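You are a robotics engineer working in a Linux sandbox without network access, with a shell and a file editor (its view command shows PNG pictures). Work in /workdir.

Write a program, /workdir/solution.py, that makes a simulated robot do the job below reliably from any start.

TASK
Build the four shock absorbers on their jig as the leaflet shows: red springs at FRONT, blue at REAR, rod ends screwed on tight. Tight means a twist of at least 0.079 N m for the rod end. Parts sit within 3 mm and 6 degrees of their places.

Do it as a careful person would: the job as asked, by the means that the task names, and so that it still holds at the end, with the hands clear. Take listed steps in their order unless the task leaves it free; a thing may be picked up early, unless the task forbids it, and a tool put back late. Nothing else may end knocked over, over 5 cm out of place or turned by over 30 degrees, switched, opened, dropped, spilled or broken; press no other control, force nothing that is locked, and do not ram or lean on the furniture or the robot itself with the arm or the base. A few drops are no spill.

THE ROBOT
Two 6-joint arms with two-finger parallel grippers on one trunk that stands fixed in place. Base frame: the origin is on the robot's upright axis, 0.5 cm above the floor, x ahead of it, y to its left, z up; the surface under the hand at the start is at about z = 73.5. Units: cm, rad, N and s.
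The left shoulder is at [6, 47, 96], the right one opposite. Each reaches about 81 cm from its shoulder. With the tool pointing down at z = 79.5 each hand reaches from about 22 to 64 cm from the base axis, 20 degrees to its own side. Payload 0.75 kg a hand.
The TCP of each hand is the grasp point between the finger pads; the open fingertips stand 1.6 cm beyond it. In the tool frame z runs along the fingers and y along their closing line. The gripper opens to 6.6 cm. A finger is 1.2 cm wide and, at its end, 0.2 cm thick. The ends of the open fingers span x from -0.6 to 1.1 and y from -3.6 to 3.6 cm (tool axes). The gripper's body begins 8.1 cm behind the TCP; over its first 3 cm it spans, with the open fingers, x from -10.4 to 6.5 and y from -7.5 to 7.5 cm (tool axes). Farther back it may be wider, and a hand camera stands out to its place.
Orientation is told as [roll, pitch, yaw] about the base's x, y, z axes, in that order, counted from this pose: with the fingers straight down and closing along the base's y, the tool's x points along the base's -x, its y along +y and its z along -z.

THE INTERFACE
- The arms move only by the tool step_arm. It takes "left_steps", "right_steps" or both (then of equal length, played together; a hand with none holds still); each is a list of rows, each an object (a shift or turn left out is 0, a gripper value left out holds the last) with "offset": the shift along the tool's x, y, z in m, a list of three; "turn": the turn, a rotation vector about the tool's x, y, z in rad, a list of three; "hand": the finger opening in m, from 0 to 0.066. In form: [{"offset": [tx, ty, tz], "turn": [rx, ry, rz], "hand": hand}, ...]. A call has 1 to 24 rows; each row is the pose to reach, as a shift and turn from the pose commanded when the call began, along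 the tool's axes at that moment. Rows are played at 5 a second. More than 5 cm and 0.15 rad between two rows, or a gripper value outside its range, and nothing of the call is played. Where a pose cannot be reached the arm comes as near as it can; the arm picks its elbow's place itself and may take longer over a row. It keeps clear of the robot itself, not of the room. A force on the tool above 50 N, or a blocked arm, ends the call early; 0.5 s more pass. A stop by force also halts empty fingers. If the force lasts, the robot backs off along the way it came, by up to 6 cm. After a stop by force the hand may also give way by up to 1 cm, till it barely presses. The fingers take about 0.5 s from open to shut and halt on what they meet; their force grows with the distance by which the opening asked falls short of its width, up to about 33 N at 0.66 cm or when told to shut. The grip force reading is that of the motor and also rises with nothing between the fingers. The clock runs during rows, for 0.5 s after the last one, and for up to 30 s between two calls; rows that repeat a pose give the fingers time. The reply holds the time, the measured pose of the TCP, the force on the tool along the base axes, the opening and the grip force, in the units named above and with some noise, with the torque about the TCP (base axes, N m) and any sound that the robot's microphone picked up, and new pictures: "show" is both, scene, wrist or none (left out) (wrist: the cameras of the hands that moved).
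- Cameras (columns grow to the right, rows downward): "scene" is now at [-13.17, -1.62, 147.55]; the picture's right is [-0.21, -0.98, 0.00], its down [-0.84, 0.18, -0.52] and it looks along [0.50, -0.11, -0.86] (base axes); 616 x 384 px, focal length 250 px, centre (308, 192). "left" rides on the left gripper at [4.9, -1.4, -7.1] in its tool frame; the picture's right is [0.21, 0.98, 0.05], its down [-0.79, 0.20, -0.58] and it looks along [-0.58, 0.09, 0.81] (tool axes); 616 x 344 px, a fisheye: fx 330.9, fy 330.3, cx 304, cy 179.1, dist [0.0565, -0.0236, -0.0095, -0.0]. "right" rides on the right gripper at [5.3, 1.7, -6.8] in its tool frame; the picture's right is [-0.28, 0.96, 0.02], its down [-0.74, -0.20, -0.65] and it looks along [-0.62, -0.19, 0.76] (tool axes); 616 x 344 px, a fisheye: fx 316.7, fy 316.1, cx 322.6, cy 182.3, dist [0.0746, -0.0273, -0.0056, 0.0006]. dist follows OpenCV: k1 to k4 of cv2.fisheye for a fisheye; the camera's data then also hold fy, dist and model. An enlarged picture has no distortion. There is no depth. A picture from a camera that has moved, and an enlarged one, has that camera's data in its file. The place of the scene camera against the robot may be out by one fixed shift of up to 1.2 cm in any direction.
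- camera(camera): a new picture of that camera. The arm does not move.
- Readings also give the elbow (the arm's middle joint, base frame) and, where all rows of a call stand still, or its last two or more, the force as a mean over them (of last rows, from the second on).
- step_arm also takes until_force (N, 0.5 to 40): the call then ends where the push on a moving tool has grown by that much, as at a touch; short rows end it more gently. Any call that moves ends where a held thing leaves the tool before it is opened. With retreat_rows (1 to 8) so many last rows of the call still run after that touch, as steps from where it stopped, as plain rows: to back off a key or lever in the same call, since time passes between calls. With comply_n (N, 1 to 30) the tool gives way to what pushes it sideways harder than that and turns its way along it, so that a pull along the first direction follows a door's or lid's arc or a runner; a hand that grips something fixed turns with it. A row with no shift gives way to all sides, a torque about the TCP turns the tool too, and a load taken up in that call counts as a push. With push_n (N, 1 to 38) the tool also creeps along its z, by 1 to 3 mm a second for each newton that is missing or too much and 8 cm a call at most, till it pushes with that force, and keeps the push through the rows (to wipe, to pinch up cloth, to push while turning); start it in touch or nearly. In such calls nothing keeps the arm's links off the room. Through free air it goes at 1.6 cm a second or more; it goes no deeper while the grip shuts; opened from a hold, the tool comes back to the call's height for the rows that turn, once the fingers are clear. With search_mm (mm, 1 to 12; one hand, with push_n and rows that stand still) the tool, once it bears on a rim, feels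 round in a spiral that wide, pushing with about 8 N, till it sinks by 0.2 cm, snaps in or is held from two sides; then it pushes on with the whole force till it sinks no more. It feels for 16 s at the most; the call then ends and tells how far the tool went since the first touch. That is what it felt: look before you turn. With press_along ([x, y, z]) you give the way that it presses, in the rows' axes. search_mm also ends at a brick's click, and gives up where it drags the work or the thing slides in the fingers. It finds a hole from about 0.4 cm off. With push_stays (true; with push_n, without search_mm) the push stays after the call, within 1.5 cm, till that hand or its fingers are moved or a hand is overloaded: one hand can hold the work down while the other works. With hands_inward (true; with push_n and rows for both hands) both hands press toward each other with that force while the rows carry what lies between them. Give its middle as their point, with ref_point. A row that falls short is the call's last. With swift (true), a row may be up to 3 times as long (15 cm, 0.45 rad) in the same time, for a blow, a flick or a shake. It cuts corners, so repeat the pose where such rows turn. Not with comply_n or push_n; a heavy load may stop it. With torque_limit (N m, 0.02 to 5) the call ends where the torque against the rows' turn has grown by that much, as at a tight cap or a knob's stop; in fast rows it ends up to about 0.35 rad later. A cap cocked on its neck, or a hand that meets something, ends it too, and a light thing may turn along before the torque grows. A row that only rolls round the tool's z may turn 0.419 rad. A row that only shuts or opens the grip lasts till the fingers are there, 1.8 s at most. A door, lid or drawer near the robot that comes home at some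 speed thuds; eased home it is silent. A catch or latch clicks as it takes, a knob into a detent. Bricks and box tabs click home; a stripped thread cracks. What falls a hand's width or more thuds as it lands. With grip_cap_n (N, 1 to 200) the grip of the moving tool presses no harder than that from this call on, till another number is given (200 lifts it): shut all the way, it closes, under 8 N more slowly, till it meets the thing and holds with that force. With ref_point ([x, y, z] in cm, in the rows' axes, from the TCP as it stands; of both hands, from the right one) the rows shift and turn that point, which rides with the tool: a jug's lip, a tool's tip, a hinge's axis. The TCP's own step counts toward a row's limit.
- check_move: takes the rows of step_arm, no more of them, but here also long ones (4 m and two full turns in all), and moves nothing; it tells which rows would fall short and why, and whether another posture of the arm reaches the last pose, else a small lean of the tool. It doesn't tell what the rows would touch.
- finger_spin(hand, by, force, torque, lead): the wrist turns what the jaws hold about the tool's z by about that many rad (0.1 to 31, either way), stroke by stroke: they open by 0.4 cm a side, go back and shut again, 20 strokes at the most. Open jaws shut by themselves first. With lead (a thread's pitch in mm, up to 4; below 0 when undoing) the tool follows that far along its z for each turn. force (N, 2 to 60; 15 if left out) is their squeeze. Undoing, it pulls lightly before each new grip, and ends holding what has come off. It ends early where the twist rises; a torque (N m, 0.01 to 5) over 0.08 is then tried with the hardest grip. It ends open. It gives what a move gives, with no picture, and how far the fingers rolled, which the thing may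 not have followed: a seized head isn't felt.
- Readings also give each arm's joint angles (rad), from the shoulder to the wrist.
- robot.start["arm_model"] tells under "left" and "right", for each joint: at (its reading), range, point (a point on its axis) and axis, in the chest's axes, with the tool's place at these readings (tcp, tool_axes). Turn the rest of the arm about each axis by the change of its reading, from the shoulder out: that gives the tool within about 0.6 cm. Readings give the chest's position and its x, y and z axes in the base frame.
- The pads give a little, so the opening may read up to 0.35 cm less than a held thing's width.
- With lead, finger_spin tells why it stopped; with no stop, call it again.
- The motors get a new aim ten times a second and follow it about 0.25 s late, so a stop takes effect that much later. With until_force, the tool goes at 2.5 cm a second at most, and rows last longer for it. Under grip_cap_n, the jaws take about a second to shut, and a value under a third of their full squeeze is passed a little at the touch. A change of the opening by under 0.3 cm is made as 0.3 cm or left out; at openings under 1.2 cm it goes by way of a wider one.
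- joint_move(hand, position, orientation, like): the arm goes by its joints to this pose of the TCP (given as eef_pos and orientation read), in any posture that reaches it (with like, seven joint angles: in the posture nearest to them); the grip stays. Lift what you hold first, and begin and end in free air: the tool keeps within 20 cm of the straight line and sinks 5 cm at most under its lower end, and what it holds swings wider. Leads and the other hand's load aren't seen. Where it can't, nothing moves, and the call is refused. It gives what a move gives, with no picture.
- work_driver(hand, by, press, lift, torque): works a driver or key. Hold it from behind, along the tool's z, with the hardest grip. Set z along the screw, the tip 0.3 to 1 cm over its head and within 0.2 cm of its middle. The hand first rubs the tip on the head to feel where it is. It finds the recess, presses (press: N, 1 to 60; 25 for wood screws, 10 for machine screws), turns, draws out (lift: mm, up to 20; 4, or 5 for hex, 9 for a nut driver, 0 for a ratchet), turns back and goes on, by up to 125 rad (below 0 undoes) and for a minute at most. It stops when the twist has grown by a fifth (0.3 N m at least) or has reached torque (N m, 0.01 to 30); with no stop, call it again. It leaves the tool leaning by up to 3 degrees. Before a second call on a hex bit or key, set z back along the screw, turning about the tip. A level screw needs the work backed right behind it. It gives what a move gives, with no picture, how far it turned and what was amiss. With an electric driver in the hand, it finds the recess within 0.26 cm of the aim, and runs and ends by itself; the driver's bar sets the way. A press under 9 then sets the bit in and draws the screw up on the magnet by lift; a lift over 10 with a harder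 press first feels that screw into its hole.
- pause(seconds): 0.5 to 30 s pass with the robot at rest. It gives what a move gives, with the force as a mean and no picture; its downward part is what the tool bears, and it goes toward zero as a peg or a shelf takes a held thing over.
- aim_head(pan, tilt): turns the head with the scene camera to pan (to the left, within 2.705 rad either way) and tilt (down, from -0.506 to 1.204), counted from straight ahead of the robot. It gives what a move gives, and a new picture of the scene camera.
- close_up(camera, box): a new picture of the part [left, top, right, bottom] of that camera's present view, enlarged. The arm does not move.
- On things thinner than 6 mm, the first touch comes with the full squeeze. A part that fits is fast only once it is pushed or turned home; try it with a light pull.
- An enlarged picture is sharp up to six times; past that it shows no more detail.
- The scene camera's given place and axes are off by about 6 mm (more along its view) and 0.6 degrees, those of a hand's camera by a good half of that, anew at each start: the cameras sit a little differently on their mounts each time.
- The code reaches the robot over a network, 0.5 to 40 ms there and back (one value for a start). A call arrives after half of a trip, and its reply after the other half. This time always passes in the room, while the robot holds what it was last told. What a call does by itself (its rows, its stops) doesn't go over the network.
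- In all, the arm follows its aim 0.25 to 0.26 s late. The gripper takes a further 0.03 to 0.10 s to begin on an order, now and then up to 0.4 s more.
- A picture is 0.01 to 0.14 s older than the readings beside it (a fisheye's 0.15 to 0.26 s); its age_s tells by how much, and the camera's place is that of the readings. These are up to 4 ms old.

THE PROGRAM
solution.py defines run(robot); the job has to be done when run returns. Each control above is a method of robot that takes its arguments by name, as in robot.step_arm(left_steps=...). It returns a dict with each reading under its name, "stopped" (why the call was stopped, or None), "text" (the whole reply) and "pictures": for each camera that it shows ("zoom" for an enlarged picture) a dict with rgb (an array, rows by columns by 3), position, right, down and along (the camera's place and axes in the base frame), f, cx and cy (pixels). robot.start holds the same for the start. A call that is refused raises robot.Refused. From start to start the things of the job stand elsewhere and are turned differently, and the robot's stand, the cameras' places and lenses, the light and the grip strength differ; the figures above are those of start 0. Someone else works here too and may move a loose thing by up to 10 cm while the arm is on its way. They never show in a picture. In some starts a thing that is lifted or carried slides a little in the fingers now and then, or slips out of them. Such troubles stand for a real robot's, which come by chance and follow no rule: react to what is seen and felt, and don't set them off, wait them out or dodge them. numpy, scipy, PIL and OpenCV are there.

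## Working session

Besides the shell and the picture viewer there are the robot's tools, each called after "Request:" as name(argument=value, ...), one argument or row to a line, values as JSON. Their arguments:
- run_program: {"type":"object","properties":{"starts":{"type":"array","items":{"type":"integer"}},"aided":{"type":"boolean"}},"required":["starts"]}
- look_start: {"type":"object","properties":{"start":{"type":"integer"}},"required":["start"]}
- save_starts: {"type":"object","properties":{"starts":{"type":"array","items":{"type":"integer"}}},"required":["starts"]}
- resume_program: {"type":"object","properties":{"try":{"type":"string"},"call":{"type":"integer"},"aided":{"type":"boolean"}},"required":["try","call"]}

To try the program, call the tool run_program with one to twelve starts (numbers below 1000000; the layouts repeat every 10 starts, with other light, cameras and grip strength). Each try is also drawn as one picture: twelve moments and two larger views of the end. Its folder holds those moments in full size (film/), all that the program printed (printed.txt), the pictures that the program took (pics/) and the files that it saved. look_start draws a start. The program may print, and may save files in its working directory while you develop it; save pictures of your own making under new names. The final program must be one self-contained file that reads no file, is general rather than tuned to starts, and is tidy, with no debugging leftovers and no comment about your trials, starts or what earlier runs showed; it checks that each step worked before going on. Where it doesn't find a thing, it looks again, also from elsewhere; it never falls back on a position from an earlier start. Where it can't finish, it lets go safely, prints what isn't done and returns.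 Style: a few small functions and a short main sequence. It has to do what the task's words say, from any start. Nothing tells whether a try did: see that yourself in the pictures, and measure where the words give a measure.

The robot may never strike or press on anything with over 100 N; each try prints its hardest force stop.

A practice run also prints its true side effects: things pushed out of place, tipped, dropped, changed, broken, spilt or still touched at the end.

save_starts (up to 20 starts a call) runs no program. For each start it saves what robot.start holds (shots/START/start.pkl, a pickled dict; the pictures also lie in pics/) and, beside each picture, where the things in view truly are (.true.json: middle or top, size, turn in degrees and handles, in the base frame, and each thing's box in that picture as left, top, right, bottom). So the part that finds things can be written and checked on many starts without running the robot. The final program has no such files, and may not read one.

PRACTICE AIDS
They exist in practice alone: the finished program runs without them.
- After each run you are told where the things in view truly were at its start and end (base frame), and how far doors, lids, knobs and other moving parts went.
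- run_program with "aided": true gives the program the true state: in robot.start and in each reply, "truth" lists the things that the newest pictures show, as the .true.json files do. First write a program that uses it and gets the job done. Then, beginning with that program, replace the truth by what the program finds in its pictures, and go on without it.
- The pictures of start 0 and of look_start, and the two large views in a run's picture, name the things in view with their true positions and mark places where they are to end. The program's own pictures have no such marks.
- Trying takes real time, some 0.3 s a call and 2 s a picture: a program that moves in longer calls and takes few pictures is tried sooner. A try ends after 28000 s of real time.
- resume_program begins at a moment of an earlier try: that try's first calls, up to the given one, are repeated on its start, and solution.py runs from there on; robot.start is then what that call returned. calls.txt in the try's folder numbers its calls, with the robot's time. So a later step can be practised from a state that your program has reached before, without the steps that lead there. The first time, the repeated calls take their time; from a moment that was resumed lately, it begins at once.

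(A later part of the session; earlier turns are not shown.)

```bash
cd /workdir; wc -l src/*.py; cat mk.sh; cat dev/m5.py; cat dev/spy.py; ls runs | tail -5
```

```text
   105 src/10_geometry.py
   173 src/20_shapes.py
   167 src/30_vision.py
   238 src/40_arm.py
   117 src/50_calibration.py
   171 src/55_survey.py
   127 src/60_bench.py
   124 src/70_grasps.py
   290 src/75_handling.py
   326 src/78_fitting.py
   237 src/80_job.py
  2075 total
#!/bin/sh
cd /workdir && cat src/[0-8]*.py dev/spy.py "$@" > solution.py
LIMIT=2900; IDLE=200
def main(robot):
    job(robot); print('! done')
# ---- development only
import pickle, time, traceback
REC = []; LIMIT = 600; IDLE = 90
import builtins
LOG = open('log.txt', 'w')
def print(*a, **k):
    builtins.print(*a, **k, file=LOG, flush=True)
    if a and isinstance(a[0], str) and a[0].startswith(('Setback', '!', 'Not done', 'real')): builtins.print(str(a[0])[:110], *a[1:], '@', SPY.n, getattr(SPY, '__dict__').get('stage', ''))
def rec(tag, **kw):
    REC.append(dict(tag=tag, call=SPY.n, clock=SPY.clock, **kw))
class Spy:
    def __init__(s, robot):
        s._r = robot; s.start = robot.start; s.Refused = robot.Refused; s.n = 0; s.truth = []; s.clock = 0; s.seen = []; s.calls = []
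    def __getattr__(s, name):
        def call(**kw):
            s.last = time.time(); r = getattr(s._r, name)(**kw); s.n += 1; s.clock = r.get('clock', s.clock)
            if r.get('pictures') and r.get('truth') is not None: s.truth = r['truth']; s.seen.append((s.n, s.clock, [{k: v for k, v in t.items() if k != 'box'} for t in r['truth']]))
            if name == 'close_up': s.cam = kw['camera']
            else: s.calls.append((s.n, name, kw, {k: v for k, v in r.items() if k not in ('pictures', 'truth')}))
            return r
        return call
def pack(v):
    if not hasattr(v, 'packed'): v.packed = dict(png=cv2.imencode('.jpg', v.rgb, [cv2.IMWRITE_JPEG_QUALITY, 95, cv2.IMWRITE_JPEG_SAMPLING_FACTOR, cv2.IMWRITE_JPEG_SAMPLING_FACTOR_444])[1], f=v.focal, cx=v.centre[0], cy=v.centre[1], camera=v.camera.copy())
    return v.packed
def pt(t): return (t.shape.balls if t.shape.name == 'obstacle' else t.shape.name if t.shape.name != 'fingers' else 2 * abs(t.shape.edges[80, 1]) + .02, t.pose.copy(), t.scale)
_find = View.find
def find_spy(s, thing, radius, others=(), depth=0.0, **o):
    r = _find(s, thing, radius, others, depth, **o)
    rec('find', view=pack(s), cam=SPY.cam, thing=pt(thing), found=pt(r[0]), share=r[1], others=[pt(t) for t in others], radius=radius, depth=depth, o=o, truth=SPY.truth)
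    return r
View.find = find_spy
def state(b):
    arms = [{k: (pt(v) if isinstance(v, Thing) else v) for k, v in vars(a).items() if k not in ('robot', 'reply')} for a in b.arms]
    return pickle.dumps(dict(arms=arms, lens=b.head.lens, cam=b.head.whole.camera, jig=pt(b.jig), table=b.table, loose=[pt(t) for t in b.loose], fixtures=[pt(t) for t in b.fixtures], stacks=[[pt(t) for t in s] for s in b.stacks], tight=[k for k, x in enumerate(b.stacks) if x and x[-1] in b.tight], n=SPY.n, top=b.top, clutter=pt(b.clutter), strips=[pt(t) for t in b.strips]))
def mark(b, name): SPY.stage = name; rec('mark', name=name, state=state(b)); print('--', name, 'call', SPY.n, 't', round(SPY.clock))
def ut(p): return obstacle(p[0]) if p and isinstance(p[0], np.ndarray) else p and Thing({s.name: s for s in globals().values() if isinstance(s, Shape)}[p[0]] if isinstance(p[0], str) else fingers_shape(p[0]), p[1].copy(), p[2])
def restore(robot, text):
    import base64, zlib
    s = pickle.loads(zlib.decompress(base64.b64decode(text))); b = Bench.__new__(Bench); b.arms = []; SPY.n = s['n']; r = robot.start
    for d in s['arms']:
        a = Arm.__new__(Arm); vars(a).update(d); a.robot = robot; a.squeezing = d.get('squeezing', False); a.load = ut(a.load); a.reply = r; a.lens['rgb'] = np.zeros((344, 616, 3), np.uint8); b.arms.append(a)
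    b.head = Head.__new__(Head); b.head.robot = robot; b.head.lens = s['lens']; s['lens']['rgb'] = np.full((384, 616, 3), 128, np.uint8); b.head.whole = View(s['lens'], s['cam'])
    b.jig = ut(s['jig']); b.scale = b.jig.scale; b.table = s['table']; b.loose = [ut(p) for p in s['loose']]; b.fixtures = [ut(p) for p in s['fixtures']]; b.stacks = [[ut(p) for p in x] for x in s['stacks']]
    b.examined = []; b.doubted = []; b.failed_grasps = []; b.tight = [x[-1] for k, x in enumerate(b.stacks) if k in s.get("tight", ())]; b.top = s['top']; b.clutter = ut(s['clutter']); b.strips = [ut(p) for p in s['strips']]
    return b
job = run
def run(robot):
    global SPY
    np.set_printoptions(precision=2, suppress=True, linewidth=200)
    SPY = Spy(robot); t0 = time.time()
    SPY.last = t0
    import threading, _thread, os
    def dog():
        stop = threading.Event()
        while time.time() - SPY.last < IDLE and time.time() - t0 < LIMIT: stop.wait(2)
        _thread.interrupt_main(); stop.wait(150); os._exit(1)
    threading.Thread(target=dog, daemon=True).start()
    try: main(SPY)
    except BaseException: print('!', traceback.format_exc()[-500:])
    finally:
        pickle.dump((REC, SPY.calls), open('log.pkl', 'wb')); pickle.dump(SPY.seen, open('seen.pkl', 'wb')); print('real time', round(time.time() - t0), 'cpu', round(time.process_time()), 'sim', round(SPY.clock))
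050_start107
050_start108
050_start109
050_start112
050_start117
```

```bash
cd /workdir; cat src/78_fitting.py src/80_job.py
```

```text
# ---------------------------------------------------------------- fitting parts

# Heights above the jig's plate: where each part's foot comes to sit, and where it has to be steered in.
ROD_TIP = 10.7
SEAT_HEIGHTS = {DAMPER: 0.1, COLLAR: 2.3, RED_SPRING: 3.2, BLUE_SPRING: 3.2, CUP: 8.7, ROD_END: 9.85}
MOUTH_HEIGHTS = {DAMPER: SOCKET_HEIGHT, COLLAR: 7.1, RED_SPRING: 7.1, BLUE_SPRING: 7.1, CUP: ROD_TIP, ROD_END: ROD_TIP}
# How far a part may be left to slide down the damper by itself.
SLIDES = dict.fromkeys(COUNTS, (0,)) | {COLLAR: (0.6, 3.2), RED_SPRING: (0, 1.5), BLUE_SPRING: (0, 1.5)}
FIRST_TURN, ROD_PINCH = 1.3, 9.8


def seat_of(bench, shape, socket, height=None):
    place = SOCKET_PLACES[socket] + (SEAT_HEIGHTS[shape] if height is None else height) * UP
    return Thing(shape, bench.jig.pose @ pose(place * bench.scale, rot_z(np.pi / 2)), bench.scale)


def way_down(seat, tool, slide=0):
    """The tool poses from above the socket to the one at the seat, and on till the hand is clear."""
    top = (SOCKET_HEIGHT if seat.shape is DAMPER else ROD_TIP) + 1.5
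    rises = (np.array([top, MOUTH_HEIGHTS[seat.shape]]) - SEAT_HEIGHTS[seat.shape]) * seat.scale
    tools = [raised(tool, rise) for rise in (*rises, slide)]
    if seat.shape is ROD_END:
        tools += [moved(tool, turn=-share * FIRST_TURN * UP, about=seat.middle) for share in (0.33, 0.67, 1)]
    return [*tools, backed(tools[-1], 4)]


def seat_wishes(bench, shape, socket):
    """By arm and height, the cost of fitting a part to the socket in each grasp."""
    seat, wishes = seat_of(bench, shape, socket), {}
    for arm, height in itertools.product(bench.arms, PINCHES[shape]):
        room = bench.room(arm, opening(seat), bench.things())
        costs = np.min([grasp_costs(arm, room, seat, height, lambda tool: way_down(seat, tool, slide)) + 0.2 * slide
                        for slide in SLIDES[shape]], axis=0)
        costs += np.inf if shape is ROD_END and height < 1 else 0.4 * (height > 5)
        costs += (shape is COLLAR) * np.clip(2.8 - 4 * np.abs(LEANS), 0, 1.5)
        wishes[arm, height] = np.minimum(costs, np.roll(costs, 12, 0)) if shape is DAMPER else costs.min(0)
    return wishes


def rod_of(bench, socket):
    return Thing(ROD, bench.stacks[socket][0].pose, bench.scale)


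def rod_pinches(bench, arm, socket):
    """Costs and postures with which the hand can pinch the rod of the damper in the socket."""
    rod = rod_of(bench, socket)
    room = bench.room(arm, opening(rod), bench.things(bench.stacks[socket]))
    tools = [hand_at(rod, azimuth, lean, ROD_PINCH) for azimuth, lean in grid(np.arange(48) * np.pi / 24, [-0.75, 0.6, 0.8, 1, 1.2])]
    options = [(strain(arm, room, [backed(tool, 6), tool]) / 3, arm.inverse(tool)) for tool in tools]
    return [option for option in options if option[0] < 1]


def plan_steadying(bench, arm, tool, pinches):
    """The cost and the posture of the other hand's best pinch beside this arm, as it lets go in that pose."""
    postures = [arm.inverse(frame) for frame in (tool, backed(tool, 4))]
    room = bench.room(bench.other(arm), 2, [ROBOT_DECK, *(arm.body(q, 4) for q in postures if q is not None)])
    return least([(2, None), *((cost + 1.5 * penalty(room(q, 0.2)), q) for cost, q in pinches)])


def plan_fit(bench, arm, socket):
    """The cost, the seat and the slide for fitting the held part."""
    shape = arm.load.shape
    seat, room = seat_of(bench, shape, socket), bench.room(arm, opening(arm.load), bench.things())
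    frames, options = [spun(seat.pose, turn) for turn in ((0, np.pi) if shape is DAMPER else AZIMUTHS)], []
    pinches = shape is COLLAR and rod_pinches(bench, bench.other(arm), socket)
    for slide in SLIDES[shape]:
        paths = [way_down(seat, carrying(arm, frame), slide) for frame in frames]
        costs = np.array([strain(arm, room, path) for path in paths])
        if pinches:
            extras = np.array([plan_steadying(bench, arm, path[2], pinches)[0] for path in paths])
            costs += extras - extras[costs < np.inf].min(initial=2) * 0
        costs += sum(0.01 * np.roll(np.minimum(costs, WORST), step) for step in range(-4, 5))
        options += [(cost + 0.2 * slide, seat.at(frame), slide) for cost, frame in zip(costs, frames)]
    return least(options)


def sight_stack(bench, view, stack, point, shift, hand):
    """How the stack seems moved in a view, from about that shift on, and how well it shows."""
    landmark = stack[-1] if len(stack) > 2 else (stack or [bench.jig])[0]
    around = [thing.shifted(shift) for thing in stack if thing is not landmark]
    seen, share = view.seek(landmark.shifted(shift), 0.6, hand + around, sigma=[0.2] * 3 + [0.002] * 3, centre=point)
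    change = seen.pose @ inv(landmark.pose)
    if len(stack) == 3:  # a spring has play round the damper
        damper = stack[0].at(change @ stack[0].pose)
        seen, _ = view.find(damper, 0.15, [*hand, seen], sigma=[0.05, 0.05, 0.01] + [0.002] * 3, centre=point)
        change = seen.pose @ inv(stack[0].pose)
    return change, share


def find_miss(bench, arm, socket, height, guess):
    """How far the held part's foot is from the socket's axis at that height, and how many hand cameras see both."""
    check_grip(arm)
    shape, stack, other = arm.load.shape, bench.stacks[socket], bench.other(arm)
    point, mouth = (seat_of(bench, shape, socket, level).point(0) for level in (height, MOUTH_HEIGHTS[shape]))
    miss, weights, seen = arm.held.point(0) - guess, np.eye(3) / 0.3 ** 2, 0
    for camera in (other, arm):
        error, top = arm.held.point(0) - miss - point, arm.held.point(min(shape.height, 3))
        radius = max(norm(top - mouth - error) / 2 + 1.2, 3.6 if stack else 5)
        view = camera.look((mouth + error + top) / 2 - error * (camera is other), radius)
        if camera is other:
            held, share, fingers = watch_load(view, arm, -error, [other.fingers, *stack])
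            miss = arm.held.point(0) - guess
        else:
            held, share, fingers = *find_held(view, arm.held, 0.3, [arm.fingers], share < CLEARLY), arm.fingers
        change, shown = sight_stack(bench, view, stack, point, error * (camera is arm), [held, fingers, camera.fingers])
        print("   ", camera.side[0], held.point(0) - apply(change, point), round(share, 2), round(shown, 2), np.degrees(held.pose[:2, 2]).round(), end="")  # dev
        if min(share, shown) > FAIRLY:
            ray = unit(point - camera.camera[:3, 3])
            across = unit(np.cross(ray, UP))
            axes = np.array([across / 0.01, np.cross(ray, across) / (0.06 if camera is arm else 0.02), ray / 0.12])
            weight = min(share, shown) ** 2 * axes.T @ axes
            weights, seen = weights + weight, seen + 1
            miss = miss + np.linalg.solve(weights, weight @ (held.point(0) - apply(change, point) - miss))
            if camera is arm:
                arm.hold(held)
    print("  =>", miss, "err", arm.held.point(0) - miss - point, SPY.n)  # dev
    return miss, seen


def wiggle(arm, tool, radius, twist=0.0, about=None):
    """Rubs the hand round in a spiral that closes in on the pose."""
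    spiral = [moved(tool, share * radius * rot_z(15 * share)[:, 0], twist * np.sin(9 * share) * UP, about)
              for share in np.linspace(1, 0.05, 19)]
    arm.follow([*(frame for frame in spiral if arm.inverse(frame, arm.posture) is not None), tool], free=False)


def steer_in(bench, arm, socket, mouth):
    """Lowers the held part onto its mouth, lifting and aiming again until it goes in. Returns the mouth's pose."""
    shape, drift = arm.load.shape, np.zeros(3)
    height, depth = MOUTH_HEIGHTS[shape], 0.35 if shape is ROD_END else 0.65
    aimed, blind = False, 0
    for count in range(20):
        if aimed:
            goal = carrying(arm, moved(mouth, -drift - (depth + 0.2) * UP))
            arm.slide(goal, 0.25, free=False)
            lag = (arm.held.pose - mouth)[:3, 3]
            print("  peck", lag)  # dev
            if lag[2] > -0.6 * depth:
                drift[:2] += 0.5 * np.clip(lag[:2], -0.15, 0.15)
                wiggle(arm, goal, 0.25, 0.1 * (shape is DAMPER), mouth[:3, 3])
                print("  wiggle", (arm.held.pose - mouth)[:3, 3])  # dev
        else:
            arm.settle(carrying(arm, raised(mouth, 0.3)), 0.1, 3)
            if shape is DAMPER and count % 6 > 3:
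                sight_eye(arm, bench.other(arm))
        miss, cameras = find_miss(bench, arm, socket, height, mouth[:3, 3])
        shift, beside = (arm.held.pose - mouth)[:3, 3] - miss, norm(miss[:2]) > 0.28 * cameras
        if miss[2] < -0.6 * depth and not beside and cameras > (height == ROD_TIP and count < 10):
            return moved(mouth, shift * (1, 1, aimed))
        aimed, blind = not aimed and norm(miss[:2]) < 0.15 and cameras > 0, 0 if cameras else blind + 1
        if blind > 2:
            raise Setback(f"the {shape.name} does not show over its place")
        if miss[2] > 0 or beside:
            mouth = moved(mouth, shift)
    raise Setback(f"the {shape.name} does not go in")


def bring(bench, arm, socket, seat):
    """Brings the held part over the socket and steers it in, with the other hand's camera watching from the side."""
    shape, other, path = seat.shape, bench.other(arm), way_down(seat, carrying(arm, seat.pose))
    mouth, top = (path[1] @ arm.load.pose)[:3, 3], SOCKET_HEIGHT if shape is DAMPER else ROD_TIP
    bench.go(arm, raised(path[0], 1))
    side = path[0][:3, 1] * np.sign(path[0][:3, 1] @ (other.shoulder - mouth))
    postures = [q for q in (arm.inverse(tool, arm.posture) for tool in (*path[1:3], backed(path[2], 4))) if q is not None]
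    bench.watch(other, mouth, (heading(side), 0.3 if shape is DAMPER else 0.15, 22), postures + [arm.posture])
    inspect_load(arm)
    if shape is DAMPER:
        sight_eye(arm, other)
    tip = raised(seat.pose, (top - SEAT_HEIGHTS[shape]) * bench.scale)
    for _ in range(3):
        arm.slide(carrying(arm, raised(tip, 1.5)))
        miss, _ = find_miss(bench, arm, socket, top, tip[:3, 3])
        tip = pose(arm.held.point(0) - miss, tip[:3, :3])
        if norm(miss - 1.5 * UP) < 0.7:
            break
    if MOUTH_HEIGHTS[shape] < top:
        arm.slide(carrying(arm, raised(tip, 0.3)))
    return steer_in(bench, arm, socket, raised(tip, (MOUTH_HEIGHTS[shape] - top) * bench.scale))


def sight_seat(bench, camera, socket):
    """The last part that was let go over the socket, wherever it is on the socket's axis, and how well it shows."""
    hands, (*stack, seat) = [arm.fingers for arm in bench.arms], bench.stacks[socket]
    free = ROD_TIP - SEAT_HEIGHTS[seat.shape]
    view = camera.look(seat.point(free / 2), 3 + 0.4 * free)
    shift = view.offset([seat, *(stack[-2:] or [bench.jig])], 1.5, hands)
    change, _ = sight_stack(bench, view, stack, seat.point(0), shift, [seat.shifted(shift), *hands])
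    others, part = hands + [thing.at(change @ thing.pose) for thing in stack], seat.at(change @ seat.pose)
    turns = grid(span(0.4, 0.2), span(0.4, 0.2), [0]) / seat.shape.height if seat.shape is not ROD_END else np.outer(AZIMUTHS[:12], UP)
    shifts = grid(span(0.2, 0.1), span(0.2, 0.1), np.arange(-0.2, min(free, 6), 0.1))
    guesses = best_first(view.best_shift(part.at(moved(part.pose, turn=turn)), shifts, 3, others) for turn in turns)
    fits = [view.fit(guess, others, 6, [0.1] * 3 + [0.02, 0.02, 0.1]) for guess, _ in guesses[:4]]
    fits = [(guess, share - 0.1) for guess, share in fits] + [view.find(part, 0.5, others, sigma=[0.1] * 3 + [0.02] * 3)]
    found, share = best_first(fits)[0]
    rec("seat", view=pack(view), thing=pt(part), found=pt(found), share=share, cam=camera.side, others=[pt(t) for t in others])  # dev
    ray = found.middle - view.camera[:3, 3]
    found = found.shifted(ray * (ray[:2] @ (part.middle - found.middle)[:2]) / (ray[:2] @ ray[:2]))
    found = found.at(inv(change) @ found.pose)
    print("seat", part.shape.name, socket, found.middle - seat.middle, round(share, 2), round(fits[-1][1], 2), SPY.n)  # dev
    return found, share


def seated(seat, found, share, rise=0.0):
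    miss = found.middle - seat.middle
    return share > FAIRLY and norm(miss[:2]) < 0.5 and -0.3 < miss[2] < rise + 0.2


def check_seat(bench, camera, socket, rise=0.0):
    seat = bench.stacks[socket][-1]
    if not seated(seat, *sight_seat(bench, camera, socket), rise):
        raise Setback(f"the {seat.shape.name} does not show in its seat")


def turn_about(arm, tool, axis, end, step, **options):
    """Swings the hand round a vertical axis, to an angle counted clockwise from the tool pose."""
    start = -rotvec(arm.tool @ inv(tool))[2]
    angles = np.linspace(start, end, int(abs(end - start) / step) + 2)[1:]
    arm.follow([moved(tool, turn=-angle * UP, about=axis) for angle in angles], free=False, **options)


def steady(bench, arm, socket):
    """Has the other hand hold the damper's rod if it can, as the damper may jump when its collar is let go."""
    other, rod = bench.other(arm), rod_of(bench, socket)
    cost, posture = plan_steadying(bench, arm, arm.tool, rod_pinches(bench, other, socket))
    print("steady", round(cost, 2), posture)  # dev
    if posture is not None:
        other.open(opening(rod))
        found = come_up(bench, other, rod, other.forward(posture), [arm.fingers])
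        other.grip(0, grip_cap_n=12)
        print("  pinch", found.middle - rod.middle, other.width, SPY.n)  # dev
    return posture is not None


def fit(bench, arm, socket, seat, slide):
    """Lowers the held part into its place, or starts it on the thread, and lets go of it."""
    shape, other = seat.shape, bench.other(arm)
    try:
        mouth = bring(bench, arm, socket, seat)
        goal = carrying(arm, raised(mouth, (SEAT_HEIGHTS[shape] - MOUTH_HEIGHTS[shape]) * bench.scale + slide))
        arm.load = None
    finally:
        if arm.load is None:
            bench.stacks[socket].append(seat.at(spun(seat.pose, -FIRST_TURN * (shape is ROD_END))))
    if shape is ROD_END:
        bench.park(other)
        turn_about(arm, goal, mouth[:3, 3], FIRST_TURN, 0.12)
    else:
        arm.slide(raised(goal, -0.2), 0.5, free=False)
        print("  down", slide, (arm.tool - goal)[:3, 3])  # dev
        if (arm.tool - goal)[2, 3] > 0.2:
            wiggle(arm, raised(goal, -0.2), 0.2)
            print("  down wiggle", (arm.tool - goal)[:3, 3])  # dev
    steadied = shape is COLLAR and steady(bench, arm, socket)
    leave(arm, seat)
    if steadied:
        leave(other, rod_of(bench, socket), 6)
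    check_seat(bench, arm if steadied or shape is ROD_END else other, socket, THREAD_LENGTH * (shape is ROD_END))


# ---------------------------------------------------------------- screwing

PITCH, THREAD_LENGTH, STROKE = 0.07, 0.4, np.pi / 2
# The fingers squeeze so gently that the rod end forces them open at about three times the twist asked for.
SCREWING_SQUEEZE = 14
TIGHT = 0.079  # N m


def plan_strokes(bench, part):
    """The arm and its pose from which the rod end is most easily given a quarter turn."""
    options = []
    for arm in bench.arms:
        room = bench.room(arm, opening(part), bench.things([part]))
        for azimuth, lean in grid(AZIMUTHS, np.arange(-0.9, 1.3, 0.3)):
            tools = [hand_at(part, azimuth - angle, lean, PINCHES[ROD_END][0]) for angle in np.linspace(0, STROKE, 5)]
            cost = strain(arm, room, [backed(tools[0], 6), *tools, backed(tools[-1], 3)])
            options.append((cost + 0.2 * abs(lean - 0.1) + 0.5 * abs(wrap(azimuth, STROKE)), arm, tools[0]))
    cost, arm, tool = least(options)
    if cost == np.inf:
        raise Setback("no hand has room to turn the rod end")
    return arm, tool


def stroke(arm, tool, axis, steps, limit):
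    """Gives the gripped rod end a quarter turn. Returns early, with True, if it twists back harder than the limit."""
    width = arm.width
    for angle in np.linspace(0, STROKE, steps + 1)[1:]:
        try:
            turn_about(arm, tool, axis, angle, 0.3)
        except Setback:
            if arm.width > width - 0.2:  # else the fingers have only slipped from the narrow sides to the faces
                raise
        if arm.twist > limit and arm.width > width - 0.05:
            return True
    return width < 0.8 and arm.width > width + 0.25


def tighten(bench, socket):
    """Screws the rod end down until its twist is felt or forces the fingers open."""
    cup, part = bench.stacks[socket][-2:]
    arm, start = plan_strokes(bench, part)
    bench.park(bench.other(arm))
    arm.open(opening(part))
    change = come_up(bench, arm, cup, raised(start, THREAD_LENGTH), [part]).pose @ inv(cup.pose)
    start, axis = change @ start, apply(change, part.middle)
    turn_about(arm, raised(start, THREAD_LENGTH), axis, STROKE, 0.3)
    free_twists, slips = [arm.twist], 0
    for count in range(36):
        tool = raised(start, max(THREAD_LENGTH - PITCH * count / 4, 0) - 0.05)
        turn_about(arm, tool, axis, 0, 0.38)
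        arm.grip(0, grip_cap_n=SCREWING_SQUEEZE + 5 * slips)
        width = arm.width
        if width < SHUT:
            raise Setback("the rod end is not on its rod")
        tight = stroke(arm, tool, axis, 8 if slips else 1, np.median(free_twists) + 2.3 * TIGHT)
        print("(%.2f %.2f %.2f)" % (width, arm.width, arm.twist), end=" ")  # dev
        if tight:
            print("tight", count, SPY.n)  # dev
            leave(arm, part)
            check_seat(bench, arm, socket)
            return bench.tight.append(part)
        slips = slips + 1 if abs(arm.width - width) > 0.05 else 0
        free_twists += [] if slips else [arm.twist]
        arm.grip(opening(part))
    raise Setback("the rod end does not get tight")


# ---------------------------------------------------------------- the job

def overview(bench):
    """Looks over the table with the arms out of the way."""
    for arm in bench.arms:
        bench.park(arm)
    survey(bench, bench.head.panorama(WORK_AREA))


def look_around(bench, shape):
    """Looks for missing parts with the hand cameras, which see behind what hides them from the head."""
    for place in grid([58, 40], [0, -20, 20, -40, 38], [bench.table]):
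        arm = min(bench.arms, key=lambda arm: norm(arm.shoulder - place))
        if bench.missing(shape) and bench.on_top(place):
            bench.park(bench.other(arm))
            bench.watch(arm, place, (heading(arm.shoulder - place), 0.9, 36), [bench.other(arm).posture])
            colours = Colours(arm.look(place, 17))
            for rests in USUAL_RESTS[shape], FALLEN_RESTS[shape]:
                search(bench, colours, shape, rests)


def set_up(robot):
    """Finds the jig and calibrates the arms on it, with the head turned another way at each try."""
    arms = [Arm(robot, side) for side in ("left", "right")]
    for pan in (-0.1, -0.35, 0.15):
        try:
            for arm in arms:
                arm.jump(parked(arm))
            head = Head(robot, pan)
            return Bench(arms, head, calibrate(arms, head, find_jig(head.panorama(WORK_AREA))))
        except Setback as setback:
            print(f"Setback: {setback}")
    return None


def handy(bench, shape):
    """Wishes for a grasp that only has to let the part be put down, or the damper be passed on."""
    def wish(height):
        if shape is DAMPER:
            return np.abs(LEANS - 0.8) if height > 5 else 6.0 * (LEANS < 1)
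        return 3.0 * (np.abs(LEANS - 0.05) > 0.9 + 0.05 * height)
    return {(arm, height): wish(height) for arm in bench.arms for height in PINCHES[shape]}


def fetch(bench, shape, wishes):
    """Picks up the part that best meets the wishes and returns the arm. A damper's eye is hidden until then."""
    if shape is DAMPER:
        wishes = {key: wish.mean(0) for key, wish in wishes.items()}
    for part in [part for part in bench.loose if part.shape is shape is ROD_END and part not in bench.examined]:
        examine(bench, part)
    parts = [part for part in bench.loose if part.shape is shape]
    cost, arm, part, grasp = plan_fetch(bench, parts, wishes)
    if arm is None:  # what seems to lie next to a part may be its shadow
        cost, arm, part, grasp = plan_fetch(bench, parts, wishes, bench.things([bench.clutter]))
    print("fetch", shape.name, round(cost, 2))  # dev
    if arm is None:
        raise Setback(f"no {shape.name} can be picked up")
    pick(bench, arm, part, grasp)
    if shape is DAMPER:
        read_eye(bench, arm)
    return arm


def bring_forward(bench):
    """Moves the parts that the standing shock absorbers would put out of reach to free spots before the jig."""
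    built = [seat_of(bench, shape, socket) for shape in (DAMPER, RED_SPRING, ROD_END) for socket in range(4)]
    for part in [part for part in bench.loose if part.shape is not DAMPER]:
        wishes = handy(bench, part.shape)
        later, unbuilt = (plan_fetch(bench, [part], wishes, bench.things(bench.parts()) + more)[0] for more in (built, []))
        if later > unbuilt + 1.5:
            part = examine(bench, part) if part.shape is ROD_END and part not in bench.examined else part
            cost, arm, _, grasp = plan_fetch(bench, [part] if part in bench.loose else [], wishes)
            print("forward", part.shape.name, part.middle, np.array([later, unbuilt, cost]))  # dev
            if cost + 1.5 < later:
                pick(bench, arm, part, grasp)
                frame = plan_station(bench, arm, wishes)[1]
                set_aside(bench, arm) if frame is None else put_down(bench, arm, frame)


def get_ready(bench, shape, socket, regrasp):
    """Gets a part into a hand in such a way that it can be fitted. Returns the arm and the plan."""
    wishes = seat_wishes(bench, shape, socket)
    enough = min(wish.min() for wish in wishes.values()) + 1
    onward = {key: np.minimum(wishes[key], enough + 1 + detour) for key, detour in handy(bench, shape).items()}
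    for passes in range(6):
        arm = next((arm for arm in bench.arms if arm.load), None) or fetch(bench, shape, onward)
        cost, *plan = plan_fit(bench, arm, socket)
        print("  plan", arm.side, socket, round(cost, 2), round(enough, 2))  # dev
        if cost < enough + WORST * (shape is not DAMPER) + passes and (passes or not regrasp):
            return arm, plan
        cost, frame = (np.inf, None) if shape is DAMPER else plan_station(bench, arm, wishes)
        if cost < enough + 2 * WORST:
            put_down(bench, arm, frame)
            continue
        cost, tool, grasp = plan_hand_over(bench, arm, onward)
        print("  hand over", round(cost, 2))  # dev
        if tool is None:
            break
        hand_over(bench, arm, tool, grasp)
    raise Setback(f"no hand gets hold of the {shape.name} so that it can be fitted")


def withdraw(bench, arm):
    """Takes the hand away from what it was working on."""
    arm.rest()
    if arm.width < SHUT:
        arm.load = None
    if arm.load:
        rise = max(headroom(bench, arm.held), bench.table + 3.5 - arm.held.balls[:, 2].min())
        return arm.slide(raised(arm.tool, rise), free=False) if rise > 0.8 else None
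    if arm.squeezing:
        arm.grip(arm.width + 1)
    room = bench.room_now(arm)
    for back, rise in ((4, 0), (3, 2), (0, 4), (2, 0), (0, 2)) if room(arm.posture, 1) < 1 else ():
        goal = raised(backed(arm.tool, back), rise)
        posture = arm.inverse(goal, arm.posture)
        if posture is not None and room(posture) > room(arm.posture):
            return arm.slide(goal, free=False)


def sight_top(bench, socket):
    """The top part of a stack and how well it shows, from a second place if it is not seated as seen from the first."""
    seat = bench.stacks[socket][-1]
    arms = sorted((arm for arm in bench.arms if not arm.load), key=lambda arm: norm(arm.shoulder - seat.middle))
    sights = []
    for arm, turn in zip(arms * 2, (0.7, 0.3)):
        bench.park(bench.other(arm))
        bench.watch(arm, seat.middle, (np.pi - turn * arm.outward, 0.3, 20), [bench.other(arm).posture])
        sights.append(sight_seat(bench, arm, socket))
        if seated(seat, *sights[-1], THREAD_LENGTH * (seat.shape is ROD_END)):
            return seat, sights[-1][1]
    return max(sights, key=lambda sight: sight[1], default=(seat, 0))


def review(bench, socket):
    """Strikes the parts off a stack that are not in their seats. Returns whether one is stuck above its seat."""
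    for seat in bench.stacks[socket][::-1]:
        found, share = sight_top(bench, socket)
        if found is seat:
            break
        bench.stacks[socket].pop()
        if share > FAIRLY + 0.1:
            bench.loose.append(found)
            bench.examined.append(found)
            return True
    return False


def has(bench, shape, socket):
    return any(part.shape is shape for part in bench.stacks[socket])


def find_parts(bench, shape, socket):
    """Finds out anew where the parts are. One that is nowhere else may be on this damper."""
    overview(bench)
    if not any(part.shape is shape for part in bench.loose):
        look_around(bench, shape)
    if not any(part.shape is shape for part in bench.loose):
        bench.stacks[socket].append(seat_of(bench, shape, socket))
        review(bench, socket)


def put_on(bench, shape, socket, attempt, search_anew):
    """One attempt at a step. After some failed ones, a part that is still in a hand is grasped afresh."""
    for arm in bench.arms:
        if arm.load and (arm.load.shape is not shape or attempt in (3, 6) and shape is not DAMPER):
            set_aside(bench, arm)
    holding = any(arm.load for arm in bench.arms)
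    if search_anew and not holding and not has(bench, shape, socket):
        find_parts(bench, shape, socket)
    if not has(bench, shape, socket):
        if shape is DAMPER and not holding and attempt < 3:
            bring_forward(bench)
        arm, plan = get_ready(bench, shape, socket, holding and attempt % 3 == 2)
        mark(bench, f"ready {shape.name} {socket}")  # dev
        fit(bench, arm, socket, *plan)
    if shape is ROD_END:
        mark(bench, f"screw {socket}")  # dev
        tighten(bench, socket)


# The leaflet's steps. Sockets count from the FRONT end; the inner ones come first, while there is most room.
STEPS = [*itertools.product((DAMPER, COLLAR), (1, 2, 0, 3)), (RED_SPRING, 1), (RED_SPRING, 0), (BLUE_SPRING, 2),
         (BLUE_SPRING, 3), *itertools.product((CUP, ROD_END), (1, 2, 0, 3))]


def next_part(bench, socket):
    """What the shock absorber needs next, or None when it is finished."""
    done = [part.shape for part in bench.stacks[socket] if part.shape is not ROD_END or part in bench.tight]
    return next((shape for shape, place in STEPS if place == socket and shape not in done), None)


def persist(bench, shape, socket):
    """Tries a step until it is done or an earlier one turns out to be undone. Returns False on giving up."""
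    for attempt in range(8):
        try:
            mark(bench, f"{shape.name} {socket} try {attempt}")  # dev
            for arm in bench.arms if attempt else ():
                withdraw(bench, arm)
            search_anew = not review(bench, socket) if attempt else socket == 1 or bench.missing(shape)
            if next_part(bench, socket) is shape:
                put_on(bench, shape, socket, attempt, search_anew)
            return True
        except Setback as setback:
            print(f"Setback: {setback}")
            print(traceback.format_exc())  # dev
    return False


def clear_hands(bench):
    """Puts down what a hand still holds and takes both arms away."""
    for arm in bench.arms * 2:
        try:
            withdraw(bench, arm)
            if arm.load:
                set_aside(bench, arm)
            bench.park(arm)
        except Setback as setback:
            print(f"Setback: {setback}")


def run(robot):
    bench = set_up(robot)
    if bench is None:
        print("Not done: nothing is built, as the jig was not found.")
        return
    REC.clear()  # dev
    given_up = []
    for _ in range(2 * len(STEPS)):
        due = [(shape, socket) for shape, socket in STEPS if next_part(bench, socket) is shape and socket not in given_up]
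        if due and not persist(bench, *due[0]):
            given_up.append(due[0][1])
            clear_hands(bench)
    clear_hands(bench)
    for socket in range(len(SOCKET_PLACES)):
        if next_part(bench, socket):
            print(f"Not done: shock absorber {socket + 1} from the front, from its {next_part(bench, socket).name} on.")
```

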